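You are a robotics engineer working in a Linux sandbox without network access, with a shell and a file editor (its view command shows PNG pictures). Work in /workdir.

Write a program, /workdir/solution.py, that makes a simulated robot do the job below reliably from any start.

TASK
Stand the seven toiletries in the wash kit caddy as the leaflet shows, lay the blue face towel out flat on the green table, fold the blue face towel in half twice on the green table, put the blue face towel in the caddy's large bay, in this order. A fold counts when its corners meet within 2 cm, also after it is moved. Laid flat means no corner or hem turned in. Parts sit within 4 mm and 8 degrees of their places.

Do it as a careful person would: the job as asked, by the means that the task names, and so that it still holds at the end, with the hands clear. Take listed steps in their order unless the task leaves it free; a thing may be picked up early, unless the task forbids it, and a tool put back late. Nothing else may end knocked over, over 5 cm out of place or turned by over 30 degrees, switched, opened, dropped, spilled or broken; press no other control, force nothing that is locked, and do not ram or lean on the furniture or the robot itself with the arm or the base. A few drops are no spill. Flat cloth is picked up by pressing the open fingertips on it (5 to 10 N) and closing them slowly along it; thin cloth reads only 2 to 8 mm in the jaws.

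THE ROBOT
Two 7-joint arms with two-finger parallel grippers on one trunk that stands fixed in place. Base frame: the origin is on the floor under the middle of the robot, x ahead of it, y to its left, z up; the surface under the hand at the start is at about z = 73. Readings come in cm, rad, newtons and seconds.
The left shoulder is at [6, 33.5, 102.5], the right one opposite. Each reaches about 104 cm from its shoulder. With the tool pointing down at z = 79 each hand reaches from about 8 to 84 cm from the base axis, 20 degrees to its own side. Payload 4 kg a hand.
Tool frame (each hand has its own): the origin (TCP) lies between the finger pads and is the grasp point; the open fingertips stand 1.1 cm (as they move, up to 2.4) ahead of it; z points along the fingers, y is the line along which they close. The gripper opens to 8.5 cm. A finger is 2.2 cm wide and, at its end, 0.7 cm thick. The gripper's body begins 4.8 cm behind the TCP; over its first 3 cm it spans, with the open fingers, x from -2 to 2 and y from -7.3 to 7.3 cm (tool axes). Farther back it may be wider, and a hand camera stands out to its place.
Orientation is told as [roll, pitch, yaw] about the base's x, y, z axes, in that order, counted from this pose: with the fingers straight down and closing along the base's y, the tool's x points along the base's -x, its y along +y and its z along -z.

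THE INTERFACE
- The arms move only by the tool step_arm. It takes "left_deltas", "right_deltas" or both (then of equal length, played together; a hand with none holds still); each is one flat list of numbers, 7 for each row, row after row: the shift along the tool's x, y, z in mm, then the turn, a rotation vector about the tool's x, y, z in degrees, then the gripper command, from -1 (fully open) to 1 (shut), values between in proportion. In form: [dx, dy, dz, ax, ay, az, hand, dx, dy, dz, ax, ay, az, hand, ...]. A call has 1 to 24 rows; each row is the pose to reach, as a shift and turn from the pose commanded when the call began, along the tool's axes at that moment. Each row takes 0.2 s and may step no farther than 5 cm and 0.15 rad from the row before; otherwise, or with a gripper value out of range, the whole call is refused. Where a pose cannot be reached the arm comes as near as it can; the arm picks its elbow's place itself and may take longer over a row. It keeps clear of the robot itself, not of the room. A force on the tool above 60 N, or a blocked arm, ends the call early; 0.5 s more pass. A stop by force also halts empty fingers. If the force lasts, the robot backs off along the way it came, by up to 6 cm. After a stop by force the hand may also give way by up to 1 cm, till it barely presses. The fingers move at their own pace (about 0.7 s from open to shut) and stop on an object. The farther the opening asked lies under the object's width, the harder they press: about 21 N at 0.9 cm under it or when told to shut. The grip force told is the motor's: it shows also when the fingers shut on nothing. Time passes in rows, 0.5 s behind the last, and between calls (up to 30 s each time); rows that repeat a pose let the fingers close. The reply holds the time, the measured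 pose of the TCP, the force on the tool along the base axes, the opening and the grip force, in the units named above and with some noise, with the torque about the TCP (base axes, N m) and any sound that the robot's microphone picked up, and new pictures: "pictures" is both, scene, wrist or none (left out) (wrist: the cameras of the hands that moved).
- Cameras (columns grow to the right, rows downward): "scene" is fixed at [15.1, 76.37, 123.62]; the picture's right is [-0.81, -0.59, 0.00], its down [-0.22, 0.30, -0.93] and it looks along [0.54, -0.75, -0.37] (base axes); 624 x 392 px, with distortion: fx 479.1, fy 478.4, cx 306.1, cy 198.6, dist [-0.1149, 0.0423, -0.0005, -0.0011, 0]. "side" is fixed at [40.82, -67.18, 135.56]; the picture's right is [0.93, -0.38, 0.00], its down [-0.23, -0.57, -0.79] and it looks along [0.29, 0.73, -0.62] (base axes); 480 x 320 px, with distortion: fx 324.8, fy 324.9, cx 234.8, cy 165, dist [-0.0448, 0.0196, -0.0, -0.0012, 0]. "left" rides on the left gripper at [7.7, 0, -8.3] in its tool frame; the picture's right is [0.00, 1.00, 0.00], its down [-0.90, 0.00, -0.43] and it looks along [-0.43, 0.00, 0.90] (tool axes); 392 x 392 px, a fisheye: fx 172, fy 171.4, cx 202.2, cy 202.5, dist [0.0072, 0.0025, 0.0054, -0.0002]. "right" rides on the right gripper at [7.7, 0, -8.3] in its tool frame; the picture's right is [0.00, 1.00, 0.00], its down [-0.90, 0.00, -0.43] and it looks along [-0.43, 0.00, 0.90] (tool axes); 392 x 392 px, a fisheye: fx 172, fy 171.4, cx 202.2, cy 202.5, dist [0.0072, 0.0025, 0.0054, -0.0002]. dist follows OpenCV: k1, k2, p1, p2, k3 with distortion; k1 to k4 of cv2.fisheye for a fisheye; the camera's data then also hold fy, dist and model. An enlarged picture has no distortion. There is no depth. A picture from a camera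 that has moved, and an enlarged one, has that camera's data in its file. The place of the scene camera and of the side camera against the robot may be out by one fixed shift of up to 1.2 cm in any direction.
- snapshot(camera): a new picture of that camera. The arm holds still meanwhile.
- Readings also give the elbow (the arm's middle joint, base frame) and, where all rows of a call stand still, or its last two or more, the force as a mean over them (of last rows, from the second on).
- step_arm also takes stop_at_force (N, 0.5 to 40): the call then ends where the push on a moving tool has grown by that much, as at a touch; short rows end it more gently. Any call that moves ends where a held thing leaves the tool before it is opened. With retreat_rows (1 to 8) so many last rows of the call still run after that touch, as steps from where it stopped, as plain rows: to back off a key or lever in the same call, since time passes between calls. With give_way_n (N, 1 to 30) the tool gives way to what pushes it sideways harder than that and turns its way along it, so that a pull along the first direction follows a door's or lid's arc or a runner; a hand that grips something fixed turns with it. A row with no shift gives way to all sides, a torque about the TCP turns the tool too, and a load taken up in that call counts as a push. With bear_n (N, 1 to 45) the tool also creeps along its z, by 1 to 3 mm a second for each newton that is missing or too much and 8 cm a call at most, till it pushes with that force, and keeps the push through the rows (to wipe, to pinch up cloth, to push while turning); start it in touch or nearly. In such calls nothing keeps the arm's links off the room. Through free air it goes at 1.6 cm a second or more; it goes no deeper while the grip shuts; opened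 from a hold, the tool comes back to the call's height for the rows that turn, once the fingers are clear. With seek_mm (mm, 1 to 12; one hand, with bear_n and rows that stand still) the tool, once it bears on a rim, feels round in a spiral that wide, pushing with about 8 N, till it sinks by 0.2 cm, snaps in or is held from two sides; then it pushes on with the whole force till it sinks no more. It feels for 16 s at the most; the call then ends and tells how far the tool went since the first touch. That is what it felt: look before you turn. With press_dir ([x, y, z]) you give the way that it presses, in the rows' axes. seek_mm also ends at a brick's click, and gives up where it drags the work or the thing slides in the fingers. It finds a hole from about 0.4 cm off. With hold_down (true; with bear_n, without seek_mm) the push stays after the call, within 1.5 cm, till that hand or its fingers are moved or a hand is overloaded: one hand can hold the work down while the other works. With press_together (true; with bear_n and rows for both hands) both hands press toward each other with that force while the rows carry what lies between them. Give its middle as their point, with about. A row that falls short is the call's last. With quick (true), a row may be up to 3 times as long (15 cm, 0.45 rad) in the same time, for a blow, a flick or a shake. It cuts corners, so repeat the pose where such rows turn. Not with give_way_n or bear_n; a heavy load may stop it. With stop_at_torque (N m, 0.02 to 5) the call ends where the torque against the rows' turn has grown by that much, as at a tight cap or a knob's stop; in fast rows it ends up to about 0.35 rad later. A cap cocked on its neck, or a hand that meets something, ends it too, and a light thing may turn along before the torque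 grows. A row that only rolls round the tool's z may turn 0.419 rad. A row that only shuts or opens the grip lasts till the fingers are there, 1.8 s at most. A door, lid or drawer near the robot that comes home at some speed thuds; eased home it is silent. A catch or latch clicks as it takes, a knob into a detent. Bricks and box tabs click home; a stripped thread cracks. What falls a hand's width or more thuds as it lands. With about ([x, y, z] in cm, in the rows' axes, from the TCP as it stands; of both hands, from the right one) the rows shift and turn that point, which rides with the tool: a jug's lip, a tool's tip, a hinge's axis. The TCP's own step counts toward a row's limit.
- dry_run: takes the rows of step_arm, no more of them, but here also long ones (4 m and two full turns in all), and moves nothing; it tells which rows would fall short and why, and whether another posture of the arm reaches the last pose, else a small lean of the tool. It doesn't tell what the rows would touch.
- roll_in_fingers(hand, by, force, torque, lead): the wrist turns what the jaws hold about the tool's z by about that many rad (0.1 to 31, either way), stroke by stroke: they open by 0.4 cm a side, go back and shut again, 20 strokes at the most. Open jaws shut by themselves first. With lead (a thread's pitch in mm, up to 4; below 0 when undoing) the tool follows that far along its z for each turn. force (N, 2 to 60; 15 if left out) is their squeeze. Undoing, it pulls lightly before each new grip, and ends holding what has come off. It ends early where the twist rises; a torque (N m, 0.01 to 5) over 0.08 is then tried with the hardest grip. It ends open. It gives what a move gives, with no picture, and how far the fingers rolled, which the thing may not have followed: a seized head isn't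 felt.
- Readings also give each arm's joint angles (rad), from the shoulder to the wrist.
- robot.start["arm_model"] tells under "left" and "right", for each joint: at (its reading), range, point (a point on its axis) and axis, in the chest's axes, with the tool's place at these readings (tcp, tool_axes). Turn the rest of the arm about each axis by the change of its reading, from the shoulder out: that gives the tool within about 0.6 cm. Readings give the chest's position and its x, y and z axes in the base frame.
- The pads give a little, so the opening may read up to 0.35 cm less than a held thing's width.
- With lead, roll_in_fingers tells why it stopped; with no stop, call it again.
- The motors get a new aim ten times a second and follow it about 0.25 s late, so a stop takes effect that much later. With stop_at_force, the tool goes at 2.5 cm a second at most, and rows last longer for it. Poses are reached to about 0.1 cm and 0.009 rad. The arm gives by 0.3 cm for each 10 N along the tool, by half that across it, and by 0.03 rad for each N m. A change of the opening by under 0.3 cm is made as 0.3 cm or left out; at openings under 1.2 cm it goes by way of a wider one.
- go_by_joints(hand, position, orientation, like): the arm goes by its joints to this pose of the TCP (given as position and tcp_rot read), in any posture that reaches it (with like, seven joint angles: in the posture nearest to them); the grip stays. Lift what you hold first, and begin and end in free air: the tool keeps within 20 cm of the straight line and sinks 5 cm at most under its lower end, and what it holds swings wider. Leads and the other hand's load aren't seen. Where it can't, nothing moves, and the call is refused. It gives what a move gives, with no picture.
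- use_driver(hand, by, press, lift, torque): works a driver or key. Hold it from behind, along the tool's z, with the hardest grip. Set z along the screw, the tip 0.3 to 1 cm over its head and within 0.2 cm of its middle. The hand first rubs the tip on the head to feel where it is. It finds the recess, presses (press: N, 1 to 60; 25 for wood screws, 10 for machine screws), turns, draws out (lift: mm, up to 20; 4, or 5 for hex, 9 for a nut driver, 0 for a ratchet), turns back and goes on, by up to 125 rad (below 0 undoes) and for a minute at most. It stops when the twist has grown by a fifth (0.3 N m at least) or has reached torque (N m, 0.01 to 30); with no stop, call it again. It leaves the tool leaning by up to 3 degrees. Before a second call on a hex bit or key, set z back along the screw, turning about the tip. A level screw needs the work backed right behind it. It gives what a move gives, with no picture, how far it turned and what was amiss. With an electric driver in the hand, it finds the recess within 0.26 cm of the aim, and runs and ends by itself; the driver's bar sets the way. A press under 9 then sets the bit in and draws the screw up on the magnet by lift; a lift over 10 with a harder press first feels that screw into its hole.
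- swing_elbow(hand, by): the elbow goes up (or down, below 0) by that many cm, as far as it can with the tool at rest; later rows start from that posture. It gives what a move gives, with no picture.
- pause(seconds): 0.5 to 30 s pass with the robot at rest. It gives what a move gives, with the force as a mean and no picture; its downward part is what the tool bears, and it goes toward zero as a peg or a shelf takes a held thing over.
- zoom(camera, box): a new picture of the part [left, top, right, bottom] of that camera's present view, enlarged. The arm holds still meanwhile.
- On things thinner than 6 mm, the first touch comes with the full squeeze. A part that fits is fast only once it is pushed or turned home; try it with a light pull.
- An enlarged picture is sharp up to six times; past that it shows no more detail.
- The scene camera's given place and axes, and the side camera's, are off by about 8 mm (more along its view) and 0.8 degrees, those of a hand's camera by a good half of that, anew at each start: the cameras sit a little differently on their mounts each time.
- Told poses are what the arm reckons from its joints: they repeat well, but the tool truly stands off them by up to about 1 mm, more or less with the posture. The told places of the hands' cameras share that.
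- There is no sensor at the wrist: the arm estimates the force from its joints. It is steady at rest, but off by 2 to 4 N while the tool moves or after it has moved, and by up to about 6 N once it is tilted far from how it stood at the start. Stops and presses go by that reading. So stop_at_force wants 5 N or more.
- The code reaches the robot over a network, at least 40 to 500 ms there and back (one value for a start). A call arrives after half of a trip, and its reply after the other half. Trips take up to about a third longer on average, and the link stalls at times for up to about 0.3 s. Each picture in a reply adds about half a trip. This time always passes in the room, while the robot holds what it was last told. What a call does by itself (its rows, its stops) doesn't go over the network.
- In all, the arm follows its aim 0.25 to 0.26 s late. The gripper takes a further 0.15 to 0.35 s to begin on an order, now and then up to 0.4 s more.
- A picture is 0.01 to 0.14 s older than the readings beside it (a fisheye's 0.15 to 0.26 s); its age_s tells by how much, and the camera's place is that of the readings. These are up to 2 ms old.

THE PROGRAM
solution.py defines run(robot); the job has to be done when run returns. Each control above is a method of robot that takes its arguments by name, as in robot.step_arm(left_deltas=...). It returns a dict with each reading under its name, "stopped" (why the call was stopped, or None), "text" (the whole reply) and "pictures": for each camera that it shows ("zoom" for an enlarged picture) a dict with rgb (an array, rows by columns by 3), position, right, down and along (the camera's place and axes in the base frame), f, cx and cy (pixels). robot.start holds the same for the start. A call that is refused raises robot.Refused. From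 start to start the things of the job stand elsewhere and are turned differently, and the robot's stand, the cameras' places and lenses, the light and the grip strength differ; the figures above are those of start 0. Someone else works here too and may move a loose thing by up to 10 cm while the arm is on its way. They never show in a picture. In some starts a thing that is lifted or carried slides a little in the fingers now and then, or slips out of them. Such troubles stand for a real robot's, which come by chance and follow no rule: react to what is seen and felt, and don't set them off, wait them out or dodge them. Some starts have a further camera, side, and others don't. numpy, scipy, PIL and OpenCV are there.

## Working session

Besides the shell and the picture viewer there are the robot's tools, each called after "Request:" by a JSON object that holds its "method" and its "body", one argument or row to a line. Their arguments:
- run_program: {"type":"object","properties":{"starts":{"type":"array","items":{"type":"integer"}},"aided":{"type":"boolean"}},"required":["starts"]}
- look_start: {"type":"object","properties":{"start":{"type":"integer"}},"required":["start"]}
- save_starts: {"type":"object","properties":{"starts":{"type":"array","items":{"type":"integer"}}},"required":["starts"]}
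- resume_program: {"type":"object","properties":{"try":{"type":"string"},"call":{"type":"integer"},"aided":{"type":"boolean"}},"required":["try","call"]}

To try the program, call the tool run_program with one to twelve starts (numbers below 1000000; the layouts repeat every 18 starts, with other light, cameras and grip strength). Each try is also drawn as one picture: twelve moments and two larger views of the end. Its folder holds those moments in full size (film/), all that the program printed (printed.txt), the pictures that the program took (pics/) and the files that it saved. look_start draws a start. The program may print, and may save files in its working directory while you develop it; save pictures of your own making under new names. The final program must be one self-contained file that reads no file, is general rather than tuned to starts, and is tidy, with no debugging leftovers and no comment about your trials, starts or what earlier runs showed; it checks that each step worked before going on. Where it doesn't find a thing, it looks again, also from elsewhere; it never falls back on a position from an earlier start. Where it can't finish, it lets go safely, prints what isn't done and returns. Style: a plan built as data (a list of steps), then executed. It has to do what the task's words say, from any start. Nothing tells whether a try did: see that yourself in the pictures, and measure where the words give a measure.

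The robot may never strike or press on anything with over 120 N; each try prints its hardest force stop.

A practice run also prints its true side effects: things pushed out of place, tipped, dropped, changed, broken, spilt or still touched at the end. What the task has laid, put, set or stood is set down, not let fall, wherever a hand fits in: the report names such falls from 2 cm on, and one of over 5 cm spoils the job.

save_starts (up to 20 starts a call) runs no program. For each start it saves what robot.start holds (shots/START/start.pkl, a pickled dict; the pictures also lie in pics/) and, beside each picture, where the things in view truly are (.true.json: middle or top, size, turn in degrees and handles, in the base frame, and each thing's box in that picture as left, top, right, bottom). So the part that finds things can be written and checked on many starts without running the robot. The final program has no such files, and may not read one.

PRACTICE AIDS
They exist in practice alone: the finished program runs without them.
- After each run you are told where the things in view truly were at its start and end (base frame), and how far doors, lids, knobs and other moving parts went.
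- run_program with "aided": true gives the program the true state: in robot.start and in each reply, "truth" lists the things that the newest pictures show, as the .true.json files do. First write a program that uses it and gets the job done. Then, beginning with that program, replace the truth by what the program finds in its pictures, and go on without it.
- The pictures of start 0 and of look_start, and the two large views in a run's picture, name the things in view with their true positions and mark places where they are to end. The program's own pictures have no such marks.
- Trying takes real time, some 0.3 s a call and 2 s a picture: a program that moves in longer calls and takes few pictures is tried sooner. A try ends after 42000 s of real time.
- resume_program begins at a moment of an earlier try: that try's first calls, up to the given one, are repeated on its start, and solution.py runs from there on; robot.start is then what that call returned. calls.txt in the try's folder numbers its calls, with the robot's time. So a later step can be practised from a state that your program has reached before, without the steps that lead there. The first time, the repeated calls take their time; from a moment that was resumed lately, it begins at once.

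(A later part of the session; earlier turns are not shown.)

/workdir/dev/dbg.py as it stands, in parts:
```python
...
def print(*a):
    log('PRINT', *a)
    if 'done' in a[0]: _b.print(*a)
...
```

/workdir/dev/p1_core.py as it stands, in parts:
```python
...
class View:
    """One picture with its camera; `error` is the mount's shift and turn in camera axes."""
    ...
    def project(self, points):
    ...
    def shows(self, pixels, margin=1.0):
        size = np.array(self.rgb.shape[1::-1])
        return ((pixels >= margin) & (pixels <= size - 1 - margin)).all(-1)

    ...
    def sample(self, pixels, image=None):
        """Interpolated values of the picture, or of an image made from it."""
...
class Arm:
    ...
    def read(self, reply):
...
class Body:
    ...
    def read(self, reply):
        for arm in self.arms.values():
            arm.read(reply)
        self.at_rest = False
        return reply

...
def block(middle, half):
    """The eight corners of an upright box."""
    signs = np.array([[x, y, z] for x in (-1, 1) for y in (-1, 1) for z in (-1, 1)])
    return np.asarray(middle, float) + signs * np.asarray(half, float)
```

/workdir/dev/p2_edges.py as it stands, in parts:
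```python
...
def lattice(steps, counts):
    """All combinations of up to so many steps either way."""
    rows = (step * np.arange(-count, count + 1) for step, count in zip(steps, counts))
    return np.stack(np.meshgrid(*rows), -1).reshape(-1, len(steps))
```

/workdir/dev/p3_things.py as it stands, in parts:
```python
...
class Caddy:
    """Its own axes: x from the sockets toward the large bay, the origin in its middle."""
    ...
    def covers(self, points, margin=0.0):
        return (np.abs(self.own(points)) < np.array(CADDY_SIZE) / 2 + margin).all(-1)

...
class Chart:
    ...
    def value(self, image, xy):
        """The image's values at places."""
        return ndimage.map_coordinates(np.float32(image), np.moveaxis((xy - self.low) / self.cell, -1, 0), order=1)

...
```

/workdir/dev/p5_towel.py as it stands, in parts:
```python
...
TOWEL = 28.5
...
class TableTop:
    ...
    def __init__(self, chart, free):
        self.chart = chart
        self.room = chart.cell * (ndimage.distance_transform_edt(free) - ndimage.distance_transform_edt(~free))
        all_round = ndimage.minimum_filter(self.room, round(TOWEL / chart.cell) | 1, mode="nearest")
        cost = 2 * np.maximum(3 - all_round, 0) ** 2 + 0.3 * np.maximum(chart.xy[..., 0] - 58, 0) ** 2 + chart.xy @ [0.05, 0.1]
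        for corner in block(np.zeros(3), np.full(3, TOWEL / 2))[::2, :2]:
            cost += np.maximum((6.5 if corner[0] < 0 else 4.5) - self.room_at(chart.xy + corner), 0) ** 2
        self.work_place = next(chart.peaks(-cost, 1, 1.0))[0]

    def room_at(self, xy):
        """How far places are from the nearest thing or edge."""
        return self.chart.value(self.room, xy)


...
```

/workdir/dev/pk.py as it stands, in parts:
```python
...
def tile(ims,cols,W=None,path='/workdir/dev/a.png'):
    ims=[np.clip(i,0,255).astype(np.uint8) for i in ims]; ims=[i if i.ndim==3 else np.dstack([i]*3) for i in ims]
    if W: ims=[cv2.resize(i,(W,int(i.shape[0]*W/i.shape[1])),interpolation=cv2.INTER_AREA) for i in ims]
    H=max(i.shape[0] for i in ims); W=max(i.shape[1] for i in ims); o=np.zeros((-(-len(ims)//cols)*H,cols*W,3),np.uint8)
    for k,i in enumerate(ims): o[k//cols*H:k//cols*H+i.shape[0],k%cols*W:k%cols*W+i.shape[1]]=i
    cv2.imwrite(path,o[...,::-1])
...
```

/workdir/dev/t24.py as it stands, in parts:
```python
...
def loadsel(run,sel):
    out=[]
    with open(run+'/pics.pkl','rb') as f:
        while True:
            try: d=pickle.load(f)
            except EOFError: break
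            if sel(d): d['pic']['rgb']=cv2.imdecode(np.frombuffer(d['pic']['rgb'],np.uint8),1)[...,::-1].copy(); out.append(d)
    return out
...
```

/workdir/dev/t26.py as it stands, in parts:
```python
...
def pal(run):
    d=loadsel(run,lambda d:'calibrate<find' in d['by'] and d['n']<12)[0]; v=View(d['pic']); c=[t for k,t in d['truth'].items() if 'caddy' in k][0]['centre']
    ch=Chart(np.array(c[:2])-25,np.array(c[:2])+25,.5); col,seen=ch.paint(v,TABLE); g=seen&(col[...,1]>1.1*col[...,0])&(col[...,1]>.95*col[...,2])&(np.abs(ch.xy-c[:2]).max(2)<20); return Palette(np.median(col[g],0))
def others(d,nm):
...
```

View /workdir/dev/a.png

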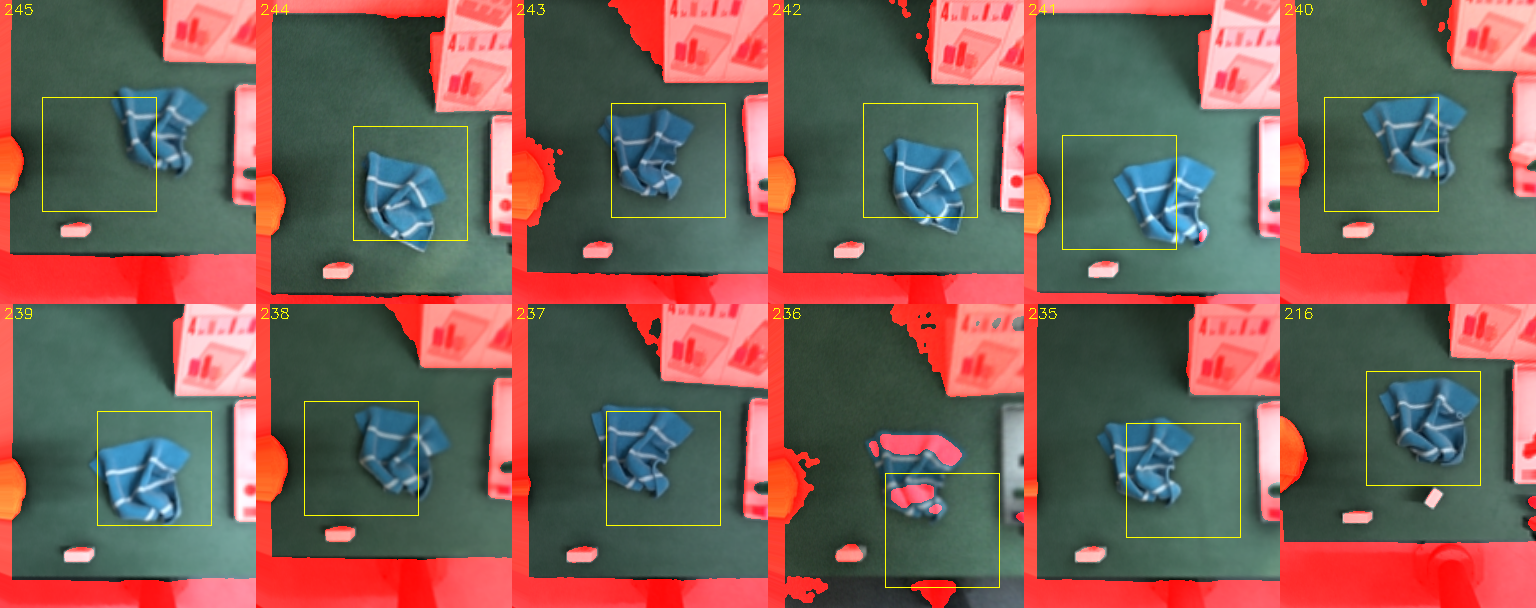

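```bash
cd /workdir/dev && cat > t29.py <<'EOF'
from t26 import *
ims=[]
for s in (236,235,243):
    run=f'/workdir/runs/015_start{s}'; P=pal(run); print(s,P.gain)
    D=loadsel(run,lambda d:d['kind']=='zoom' and (d['by'].startswith('_note<find_towel') or 'calibrate<find' in d['by'] and d['n']<12 or 'survey' in d['by'] or 'watch' in d['by'] and d['cam']=='right'))
    pick=[[d for d in D if k in d['by']][0] for k in ('calibrate','survey','_note<find_towel','watch')]
    for d in pick:
        v=View(d['pic']); T=d['truth']; c=np.array(T['wash kit caddy']['centre']); pts=c[:2]+lattice((1.5,.5),(6,2))+[0,13.5]
        px=v.project(np.column_stack([pts,np.full(len(pts),73.)])); ok=v.shows(px); col=np.median(v.sample(px)[ok],0) if ok.any() else 0
        print('  ',d['n'],col,col/col[1] if ok.any() else '')
        ims.append(cv2.resize(v.rgb,(380,300)))
tile(ims[:8],4)
EOF
python3 t29.py
```

```text
236 [0.85 1.   0.86]
   7 [56.2  79.27 69.56] [0.71 1.   0.88]
   41 [66.05 93.88 80.48] [0.7  1.   0.86]
   384 [68.47 95.   83.09] [0.72 1.   0.87]
   391 [ 79.48 111.    95.14] [0.72 1.   0.86]
235 [0.96 1.   0.98]
   8 [66.94 93.   83.03] [0.72 1.   0.89]
   42 [61.59 88.47 77.5 ] [0.7  1.   0.88]
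   404 [ 83.62 113.47 103.93] [0.74 1.   0.92]
   411 [ 83.89 118.96 105.26] [0.71 1.   0.88]
243 [1.03 1.   0.94]
   7 [60.97 80.98 76.82] [0.75 1.   0.95]
   41 [52.69 75.56 69.16] [0.7  1.   0.92]
   454 [ 82.63 108.83 103.93] [0.76 1.   0.95]
   461 [ 73.42 101.    93.55] [0.73 1.   0.93]
```

```bash
cd /workdir/dev && python3 - <<'EOF'
s=open('t26.py').read()
s=s.replace("&(np.abs(ch.xy-c[:2]).max(2)<20); return","; K=Caddy([]); K.place=np.array([c[0],c[1],np.radians(d['truth']['wash kit caddy']['yaw']+90)]); g&=K.covers(ch.xy,6)&~K.covers(ch.xy,2.5); return")
open('t26.py','w').write(s)
s=open('p5_towel.py').read()
a=s.index("        all_round = ndimage"); b=s.index("        self.work_place =")
s=s[:a]+'''        all_round = ndimage.minimum_filter(self.room, round(TOWEL / chart.cell) | 1, mode="nearest")
        lacks = [3.0 - all_round, 3.0 - chart.value(all_round, chart.xy - [4.0, 0.0]),
                 *((6.5 if corner[0] < 0 else 4.5) - self.room_at(chart.xy + corner)
                   for corner in block(np.zeros(3), np.full(3, TOWEL / 2))[::2, :2]), 0.5 * (chart.xy[..., 0] - 58)]
        cost = (np.maximum(lacks, 0) ** 2).sum(0) + chart.xy @ [0.05, 0.1]
'''+s[b:]
open('p5_towel.py','w').write(s)
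EOF
python3 t28.py; python3 t29.py | grep -v "^  "
```

```text
245 L 11 tx 69.7 [62.   2.2] block gap x,y [5.45 0.75] caddy gap 5.8 front 12.0 room [ 5.94  5.77  6.   18.62]
244 L 10 tx 59.7 [53.5  24.55] block gap x,y [  6.95 -11.6 ] caddy gap 16.6 front 13.5 room [ 7.35 15.17  4.51  9.  ]
243 L 9 tx 64.7 [58.  13.1] block gap x,y [ 6.45 -0.15] caddy gap 4.4 front 13.0 room [ 6.73  6.37  4.43 14.09]
242 L 8 tx 64.7 [58.   3.5] block gap x,y [ 6.45 -0.55] caddy gap 5.8 front 13.0 room [ 6.62  6.41  4.5  18.2 ]
241 L 7 tx 59.7 [58.75 19.75] block gap x,y [ 12.2 -11.8] caddy gap 17.6 front 18.8 room [5.55 6.01 4.   9.  ]
240 L 6 tx 69.7 [61.5  -3.35] block gap x,y [4.95 1.3 ] caddy gap 4.6 front 11.5 room [ 5.62  5.48  4.28 18.9 ]
239 L 5 tx 64.7 [58.25 14.75] block gap x,y [  6.7 -11.8] caddy gap 17.6 front 13.3 room [ 7.12 15.27  4.45  8.75]
238 L 4 tx 69.7 [62.5   3.95] block gap x,y [ 5.95 -1.  ] caddy gap 5.6 front 12.5 room [ 6.08  6.09  5.25 18.18]
237 L 3 tx 64.7 [56.75  0.9 ] block gap x,y [5.2  2.05] caddy gap 5.8 front 11.8 room [ 6.37  6.5   6.75 16.17]
236 L 2 tx 64.7 [49.5  9. ] block gap x,y [-2.05  3.95] caddy gap 0.8 front 4.5 room [3.51 5.75 0.75 3.95]
235 L 1 tx 64.7 [55.75  4.  ] block gap x,y [4.2  3.95] caddy gap 4.8 front 10.8 room [ 6.54  6.82  4.51 17.71]
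216 L 0 tx 74.7 [66.25 12.75] block gap x,y [4.7 0.2] caddy gap 5.6 front 11.3 room [ 6.37  6.41  3.75 19.53]
236 [1.07 1.   0.99]
235 [1.04 1.   1.02]
243 [1.01 1.   0.94]
```

View /workdir/dev/a.png

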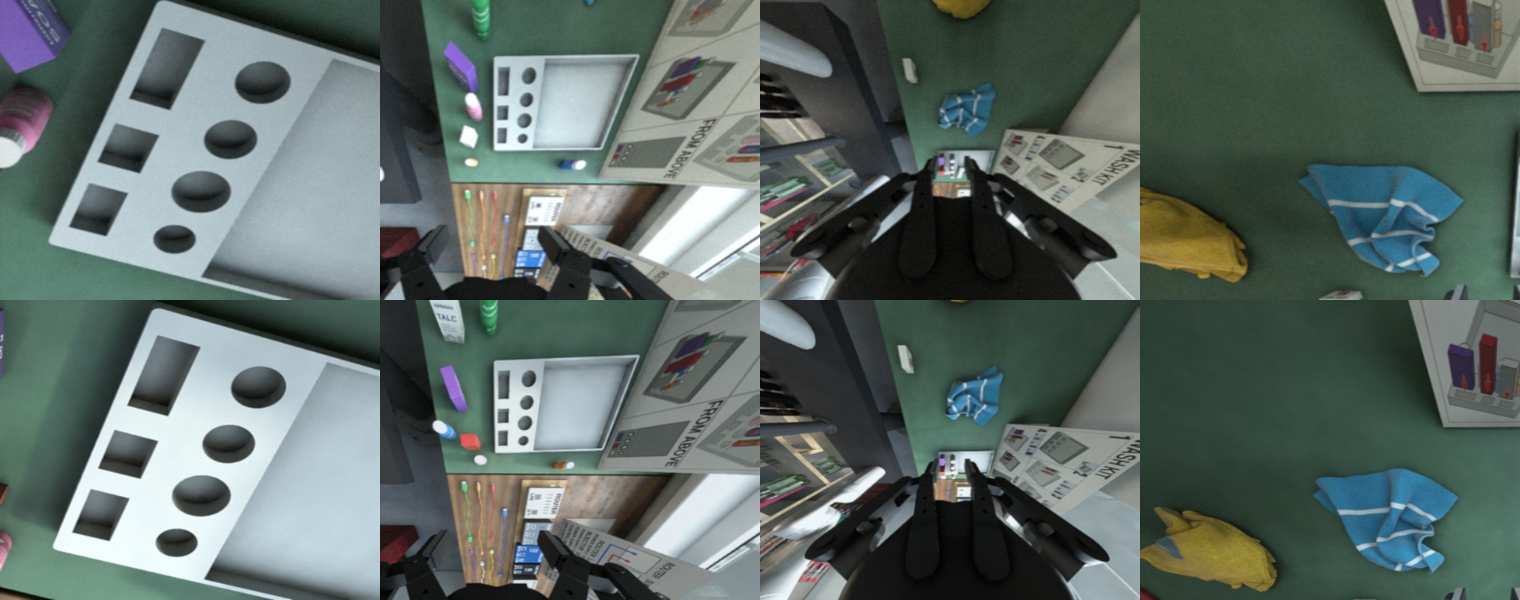

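```bash
cd /workdir/dev && python3 t28.py >/dev/null
```

```text
(no output)
```

View /workdir/dev/a.png

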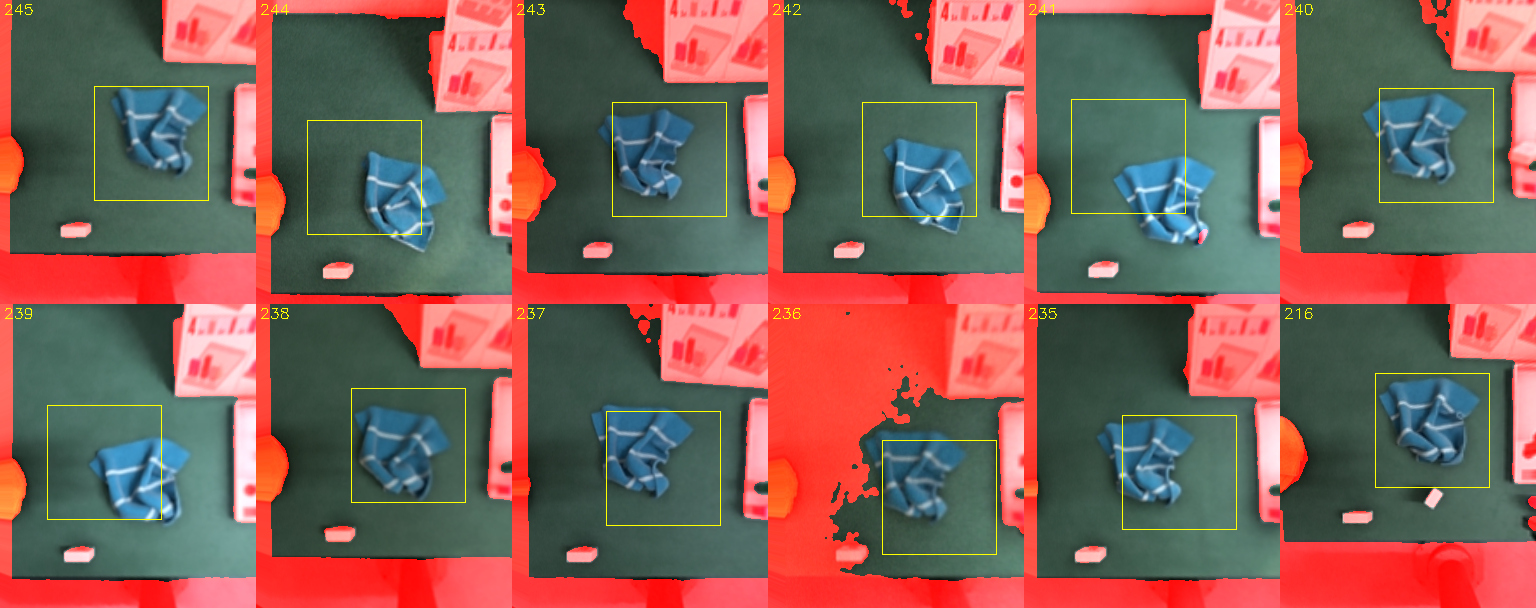

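```bash
cd /workdir && wc -l dev/p[1-6]_*.py && cat dev/p1_*.py
```

```text
   378 dev/p1_core.py
    98 dev/p2_edges.py
   424 dev/p3_things.py
   677 dev/p4_toiletries.py
   411 dev/p5_towel.py
    83 dev/p6_plan.py
  2071 total
"""Stand seven toiletries in the wash kit caddy, then lay out, fold and stow the face towel.

Lengths are in cm and angles in rad, in the base frame. A pose is [x, y, z, lean x, lean y, yaw]:
the tool points down, is turned by yaw, and is then leaned by the rotation vector (lean x, lean y).
"""
import itertools
from collections import Counter, namedtuple
from contextlib import suppress
from functools import partial

import cv2
import numpy as np
from scipy import ndimage
from scipy.optimize import least_squares
from scipy.spatial.transform import Rotation

HANDS = ("left", "right")
SIDE = {"left": 1.0, "right": -1.0}
DOWN = np.diag([-1.0, 1.0, -1.0])
UP = np.array([0.0, 0.0, 1.0])
OPEN = 8.5
WRIST_BEHIND_TCP = 31.0
WRIST_REACH = (26.6, 70.5)
ROW_TURN = 0.13


class Trouble(Exception):
    """A step did not work."""


# ---------------------------------------------------------------- geometry

def unit(v):
    v = np.asarray(v, float)
    return v / (np.linalg.norm(v) + 1e-12)


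def heading(angle):
    return np.array([np.cos(angle), np.sin(angle)])


def angle_of(v):
    return float(np.arctan2(v[1], v[0]))


def left_of(v):
    return np.array([-v[1], v[0]])


def wrapped(angle, period=2 * np.pi):
    return (angle + period / 2) % period - period / 2


def turned(vector):
    return Rotation.from_rotvec(vector).as_matrix()


def make_pose(xy, z, yaw=0.0, lean=(0.0, 0.0)):
    return np.array([xy[0], xy[1], z, lean[0], lean[1], yaw], float)


def lean_toward(direction, angle):
    """The lean that swings the fingertips toward a level direction."""
    return -left_of(direction) * angle


def axes_of(pose):
    return turned([pose[3], pose[4], 0.0]) @ turned([0.0, 0.0, pose[5]]) @ DOWN


def pose_of(position, axes, near_yaw):
    back = -axes[:, 2]
    hinge = np.cross(UP, back)
    lean = unit(hinge) * np.arctan2(np.linalg.norm(hinge), back[2])
    flat = turned(-lean) @ axes @ DOWN
    yaw = near_yaw + wrapped(np.arctan2(flat[1, 0], flat[0, 0]) - near_yaw)
    return np.array([*position, lean[0], lean[1], yaw])


def shifted(pose, shift):
    pose = np.array(pose, float)
    pose[:len(shift)] += shift
    return pose


def raised(pose, by):
    return shifted(pose, [0.0, 0.0, by])


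def tip_length(opening):
    """How far the fingertips stand ahead of the TCP."""
    return float(np.interp(opening, [0, 2, 4, 5, 6, 8.5], [2.42, 2.42, 2.27, 2.12, 1.9, 1.1]))


def tips_at(pose, opening=0.0):
    """The TCP pose that puts the fingertips where the given pose is."""
    return shifted(pose, -axes_of(pose)[:, 2] * tip_length(opening))


def tips_of(pose, opening=0.0):
    return shifted(pose, axes_of(pose)[:, 2] * tip_length(opening))


# ---------------------------------------------------------------- cameras

class View:
    """One picture with its camera; `error` is the mount's shift and turn in camera axes."""

    def __init__(self, picture, error=np.zeros(6)):
        self.picture = picture
        self.rgb = picture.get("rgb")
        axes = np.column_stack([picture["right"], picture["down"], picture["along"]])
        self.place = np.asarray(picture["position"], float) + axes @ error[:3]
        self.axes = axes @ turned(error[3:])
        self.focal = np.array([picture["f"], picture.get("fy", picture["f"])])
        self.middle = np.array([picture["cx"], picture["cy"]])

    def project(self, points):
        local = (np.asarray(points, float) - self.place) @ self.axes
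        model, k = self.picture.get("model"), self.picture.get("dist")
        if model == "fisheye":
            radius = np.hypot(local[..., 0], local[..., 1]) + 1e-9
            angle = np.arctan2(radius, local[..., 2])
            scale = angle * np.polyval([k[3], k[2], k[1], k[0], 1.0], angle ** 2) / radius
        else:
            scale = 1.0 / np.maximum(local[..., 2], 1e-3)
            if model == "radial":
                square = np.minimum((local[..., :2] ** 2).sum(-1) * scale ** 2, 2.0)
                scale = scale * (1 + k[0] * square + k[1] * square ** 2)
        return local[..., :2] * scale[..., None] * self.focal + self.middle

    def shows(self, pixels, margin=1.0):
        size = np.array(self.rgb.shape[1::-1])
        return ((pixels >= margin) & (pixels <= size - 1 - margin)).all(-1)

    def covered_by(self, bodies):
        """An image of where the bodies show, each given by points round it."""
        mask = np.zeros(self.rgb.shape[:2], np.uint8)
        for body in bodies:
            body = body[(body - self.place) @ self.axes[:, 2] > 1.0]
            if len(body):
                cv2.fillConvexPoly(mask, cv2.convexHull(np.int32(self.project(body))), 1)
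        return cv2.dilate(mask, np.ones((7, 7)))

    def hides(self, bodies, points):
        return self.sample(self.project(points), self.covered_by(bodies)) > 0

    def sample(self, pixels, image=None):
        """Interpolated values of the picture, or of an image made from it."""
        image = self.rgb if image is None else image
        flat = np.clip(pixels, -9, 9999).astype(np.float32).reshape(-1, 2)
        count = len(flat)
        flat = np.resize(flat, (-(-count // 2048), 2048, 2))
        values = cv2.remap(image.astype(np.float32), flat, None, cv2.INTER_LINEAR,
                           borderMode=cv2.BORDER_REPLICATE)
        return values.reshape(-1, *image.shape[2:])[:count].reshape(pixels.shape[:-1] + image.shape[2:])


# ---------------------------------------------------------------- the robot

class Arm:
    """The kinematic model of one arm, and what is known of its state."""

    def __init__(self, hand, start):
        model = start["arm_model"][hand]
        chest, origin = np.array(start["chest axes"]).T, np.array(start["chest position"])
        self.hand, self.side = hand, SIDE[hand]
        self.home = np.array(model["at"])
        self.limits = np.array(model["range"])
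        self.points = np.array(model["point"]) @ chest.T + origin
        self.hinges = np.array(model["axis"]) @ chest.T
        self.tcp = chest @ model["tcp"] + origin
        self.tool = chest @ np.array(model["tool_axes"]).T
        self.shoulder = self.points[1]
        self.pose = np.zeros(6)
        self.read(start)
        self.asked = self.opening if self.opening > 8.0 else 0.0

    def read(self, reply):
        name = self.hand + "_"
        self.joints = np.array(reply[name + "joint angles"])
        self.opening = reply[name + "grip_width"]
        self.force = np.array(reply[name + "contact_force"])
        self.axes = Rotation.from_euler("xyz", reply[name + "tcp_rot"]).as_matrix() @ DOWN
        position = reply[name + "position"]
        self.pose = pose_of(position, self.axes,
                            self.bearing(position) + self.side * (np.pi - self.joints[6]))

    def bearing(self, place):
        return angle_of(np.asarray(place[:2]) - self.shoulder[:2])

    def last_joint(self, pose):
        """About where the wrist's last joint stands at a pose."""
        return np.pi - self.side * (pose[5] - self.bearing(pose))

    def is_twisted(self):
        """Whether the posture leaves the upper arm or the forearm little room to turn."""
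        return np.abs(self.joints[[0, 2, 4]]).max() > 2.4 or (self.joints[1] < 0 and abs(self.joints[0]) > 1.5)

    def unwound(self, pose, near=None, slack=0.3):
        """The same pose with the full turn of yaw that the wrist can take."""
        near = self.pose[5] if near is None else near
        options = [shifted(pose, [0, 0, 0, 0, 0, 2 * np.pi * k]) for k in range(-3, 4)]
        return min((p for p in options if abs(self.last_joint(p)) <= np.pi + slack),
                   key=lambda p: abs(p[5] - near))

    def stretch(self, pose):
        """How far the wrist would have to go out beyond its reach (above 0) or in (below 0)."""
        distance = np.linalg.norm(pose[:3] - WRIST_BEHIND_TCP * axes_of(pose)[:, 2] - self.shoulder)
        return distance - np.clip(distance, *WRIST_REACH)

    def in_reach(self, pose, level=False):
        """The pose, leaned as little as the reach needs; level keeps both fingertips equally high."""
        direction = heading(self.bearing(pose)) * np.sign(self.stretch(pose))
        if level:
            direction = heading(pose[5]) * np.sign(heading(pose[5]) @ direction)
        for angle in np.arange(0.0, 0.8, 0.03):
            leaned = shifted(pose, [0, 0, 0, *lean_toward(direction, angle)])
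            if self.stretch(leaned) == 0:
                break
        return leaned

    def forward(self, joints):
        """The joints' places, the TCP and the tool's axes at the given joint angles."""
        axes, origin, places = np.eye(3), np.zeros(3), []
        turns = Rotation.from_rotvec(self.hinges * (joints - self.home)[:, None]).as_matrix()
        for turn, point in zip(turns, self.points):
            places.append(axes @ point + origin)
            origin = origin + axes @ (point - turn @ point)
            axes = axes @ turn
        return np.array(places), axes @ self.tcp + origin, axes @ self.tool

    def posture(self, pose):
        """Joint angles for a pose, with the elbow high and a little outward."""
        axes, bearing = axes_of(pose), self.bearing(pose)
        outward = np.append(left_of(heading(bearing)) * self.side, 0.0)

        def misfit(joints):
            places, tcp, tool = self.forward(joints)
            return np.r_[tcp - pose[:3], 30 * Rotation.from_matrix(tool.T @ axes).as_rotvec(),
                         0.01 * ((places[3] - self.shoulder) @ outward - 4.0),
                         0.5 * max(0.0, abs(joints[6]) - 2.5)]

        guess = np.array([-self.side * bearing, 0.7, 0.0, 1.3, 0.0, 1.1,
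                          np.clip(self.last_joint(pose), -2.6, 2.6)])
        low, high = self.limits[:, 0] + 0.05, self.limits[:, 1] - 0.05
        return least_squares(misfit, np.clip(guess, low, high), bounds=(low, high), max_nfev=40).x


class Body:
    """Moves the arms and takes pictures."""

    def __init__(self, robot):
        self.robot = robot
        self.arms = {hand: Arm(hand, robot.start) for hand in HANDS}
        self.camera_error = {hand: np.zeros(6) for hand in HANDS}
        self.lens, self.mount, self.at_rest = {}, {}, True
        for hand, arm in self.arms.items():
            picture = robot.start["pictures"][hand]
            view = View(picture)
            self.lens[hand] = picture
            self.mount[hand] = (arm.axes.T @ (view.place - arm.pose[:3]), arm.axes.T @ view.axes)

    def read(self, reply):
        for arm in self.arms.values():
            arm.read(reply)
        self.at_rest = False
        return reply

    def rest(self, seconds=0.5):
        if not self.at_rest:
            self.read(self.robot.pause(seconds=seconds))
            self.at_rest = True

    def play(self, rows, **options):
        """Plays rows (pose and opening) for one or both hands; returns why it stopped, or None."""
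        count, done = len(next(iter(rows.values()))), 0
        while done < count:
            take = min(24, count - done)
            while take > 1 and any(abs(path[done + take - 1][5] - self.arms[hand].pose[5]) > 2.8
                                   for hand, path in rows.items()):
                take -= 1
            deltas = {}
            for hand, path in rows.items():
                arm, numbers = self.arms[hand], []
                for row in path[done:done + take]:
                    numbers += [*(10 * arm.axes.T @ (row[:3] - arm.pose[:3])),
                                *Rotation.from_matrix(arm.axes.T @ axes_of(row)).as_rotvec(degrees=True),
                                np.clip(1 - 2 * row[6] / OPEN, -1, 1)]
                deltas[hand + "_deltas"] = [float(number) for number in numbers]
            try:
                stopped = self.read(self.robot.step_arm(**deltas, **options))["stopped"]
            except self.robot.Refused as refusal:
                return f"refused: {refusal}"
            done += take
            for hand, path in rows.items():
                self.arms[hand].asked = path[done - 1][6]
            if stopped:
                return stopped
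        return None

    def follow(self, legs, opening=None, step=4.0, rows=1, **options):
        """Straight legs through each hand's poses, at most `step` a row and at least `rows` a leg."""
        legs = {hand: np.atleast_2d(poses) for hand, poses in legs.items()}
        here = {hand: np.append(self.arms[hand].pose, self.arms[hand].asked) for hand in legs}
        paths = {hand: [] for hand in legs}
        for index in range(len(next(iter(legs.values())))):
            there = {hand: np.append(poses[index], here[hand][6] if opening is None else opening)
                     for hand, poses in legs.items()}
            ways = [there[hand] - here[hand] for hand in legs]
            count = int(np.ceil(max(rows, *(np.linalg.norm(way[:3]) / step for way in ways),
                                    *(np.linalg.norm(way[3:6]) / ROW_TURN for way in ways))))
            for hand in legs:
                paths[hand] += list(np.linspace(here[hand], there[hand], count + 1)[1:])
            here = there
        return self.play(paths, **options)

    def miss(self, hand, pose):
        """How far a hand is from a pose, with a turn counted at a hand's length."""
        arm = self.arms[hand]
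        turn = Rotation.from_matrix(arm.axes.T @ axes_of(pose)).magnitude()
        return float(np.linalg.norm(arm.pose[:3] - pose[:3]) + 10 * turn)

    def move(self, legs, opening=None, step=4.0, rows=1, within=1.0):
        """Like follow, but the hands have to arrive."""
        stopped = self.follow(legs, opening, step, rows)
        ends = {hand: np.atleast_2d(poses)[-1] for hand, poses in legs.items()}
        if not stopped and max(self.miss(hand, end) for hand, end in ends.items()) > within:
            stopped = self.follow(ends, opening, step=min(step, 2.0))
        if stopped or max(self.miss(hand, end) for hand, end in ends.items()) > within:
            raise Trouble(stopped or "a hand did not reach its place")

    def grip(self, hands, opening, rows=1):
        return self.follow({hand: self.arms[hand].pose for hand in hands}, opening, rows=rows)

    def swing(self, hand, pose):
        """Goes by the joints, through free air, and ends in a roomy posture."""
        arm = self.arms[hand]
        orientation = Rotation.from_matrix(axes_of(pose) @ DOWN).as_euler("xyz")
        try:
            self.read(self.robot.go_by_joints(
                hand=hand, position=[float(v) for v in pose[:3]],
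                orientation=[float(v) for v in orientation], like=[float(v) for v in arm.posture(pose)]))
        except self.robot.Refused:
            pass
        if self.miss(hand, pose) > 0.5 or abs(arm.pose[5] - pose[5]) > 1.0:
            self.move({hand: pose})

    def camera(self, hand, pose=None):
        """The hand's camera, at the present or another pose, without a picture."""
        pose = self.arms[hand].pose if pose is None else pose
        offset, axes = self.mount[hand]
        right, down, along = (axes_of(pose) @ axes).T
        return View(dict(self.lens[hand], position=pose[:3] + axes_of(pose) @ offset,
                         right=right, down=down, along=along), self.camera_error[hand])

    def camera_over(self, hand, place, yaw, lean=(0.0, 0.0)):
        """The pose that puts the hand's camera at a place."""
        pose = make_pose(place, place[2], yaw, lean)
        return shifted(pose, -axes_of(pose) @ self.mount[hand][0])

    def look(self, hand, points):
        """An enlarged picture from the hand's camera that holds the given points."""
        self.rest()
        camera = self.camera(hand)
        pixels = camera.project(np.reshape(points, (-1, 3)))
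        size = np.array(camera.rgb.shape[1::-1])
        low, high = np.clip(pixels.min(0), 30, size - 70), np.clip(pixels.max(0), 70, size - 30)
        middle, half = (low + high) / 2, np.maximum((high - low) / 2, 20)
        box = np.r_[np.maximum(middle - half, 0), np.minimum(middle + half, size)]
        reply = self.robot.zoom(camera=hand, box=[int(round(v)) for v in box])
        return View(reply["pictures"]["zoom"], self.camera_error[hand])


def block(middle, half):
    """The eight corners of an upright box."""
    signs = np.array([[x, y, z] for x in (-1, 1) for y in (-1, 1) for z in (-1, 1)])
    return np.asarray(middle, float) + signs * np.asarray(half, float)
```

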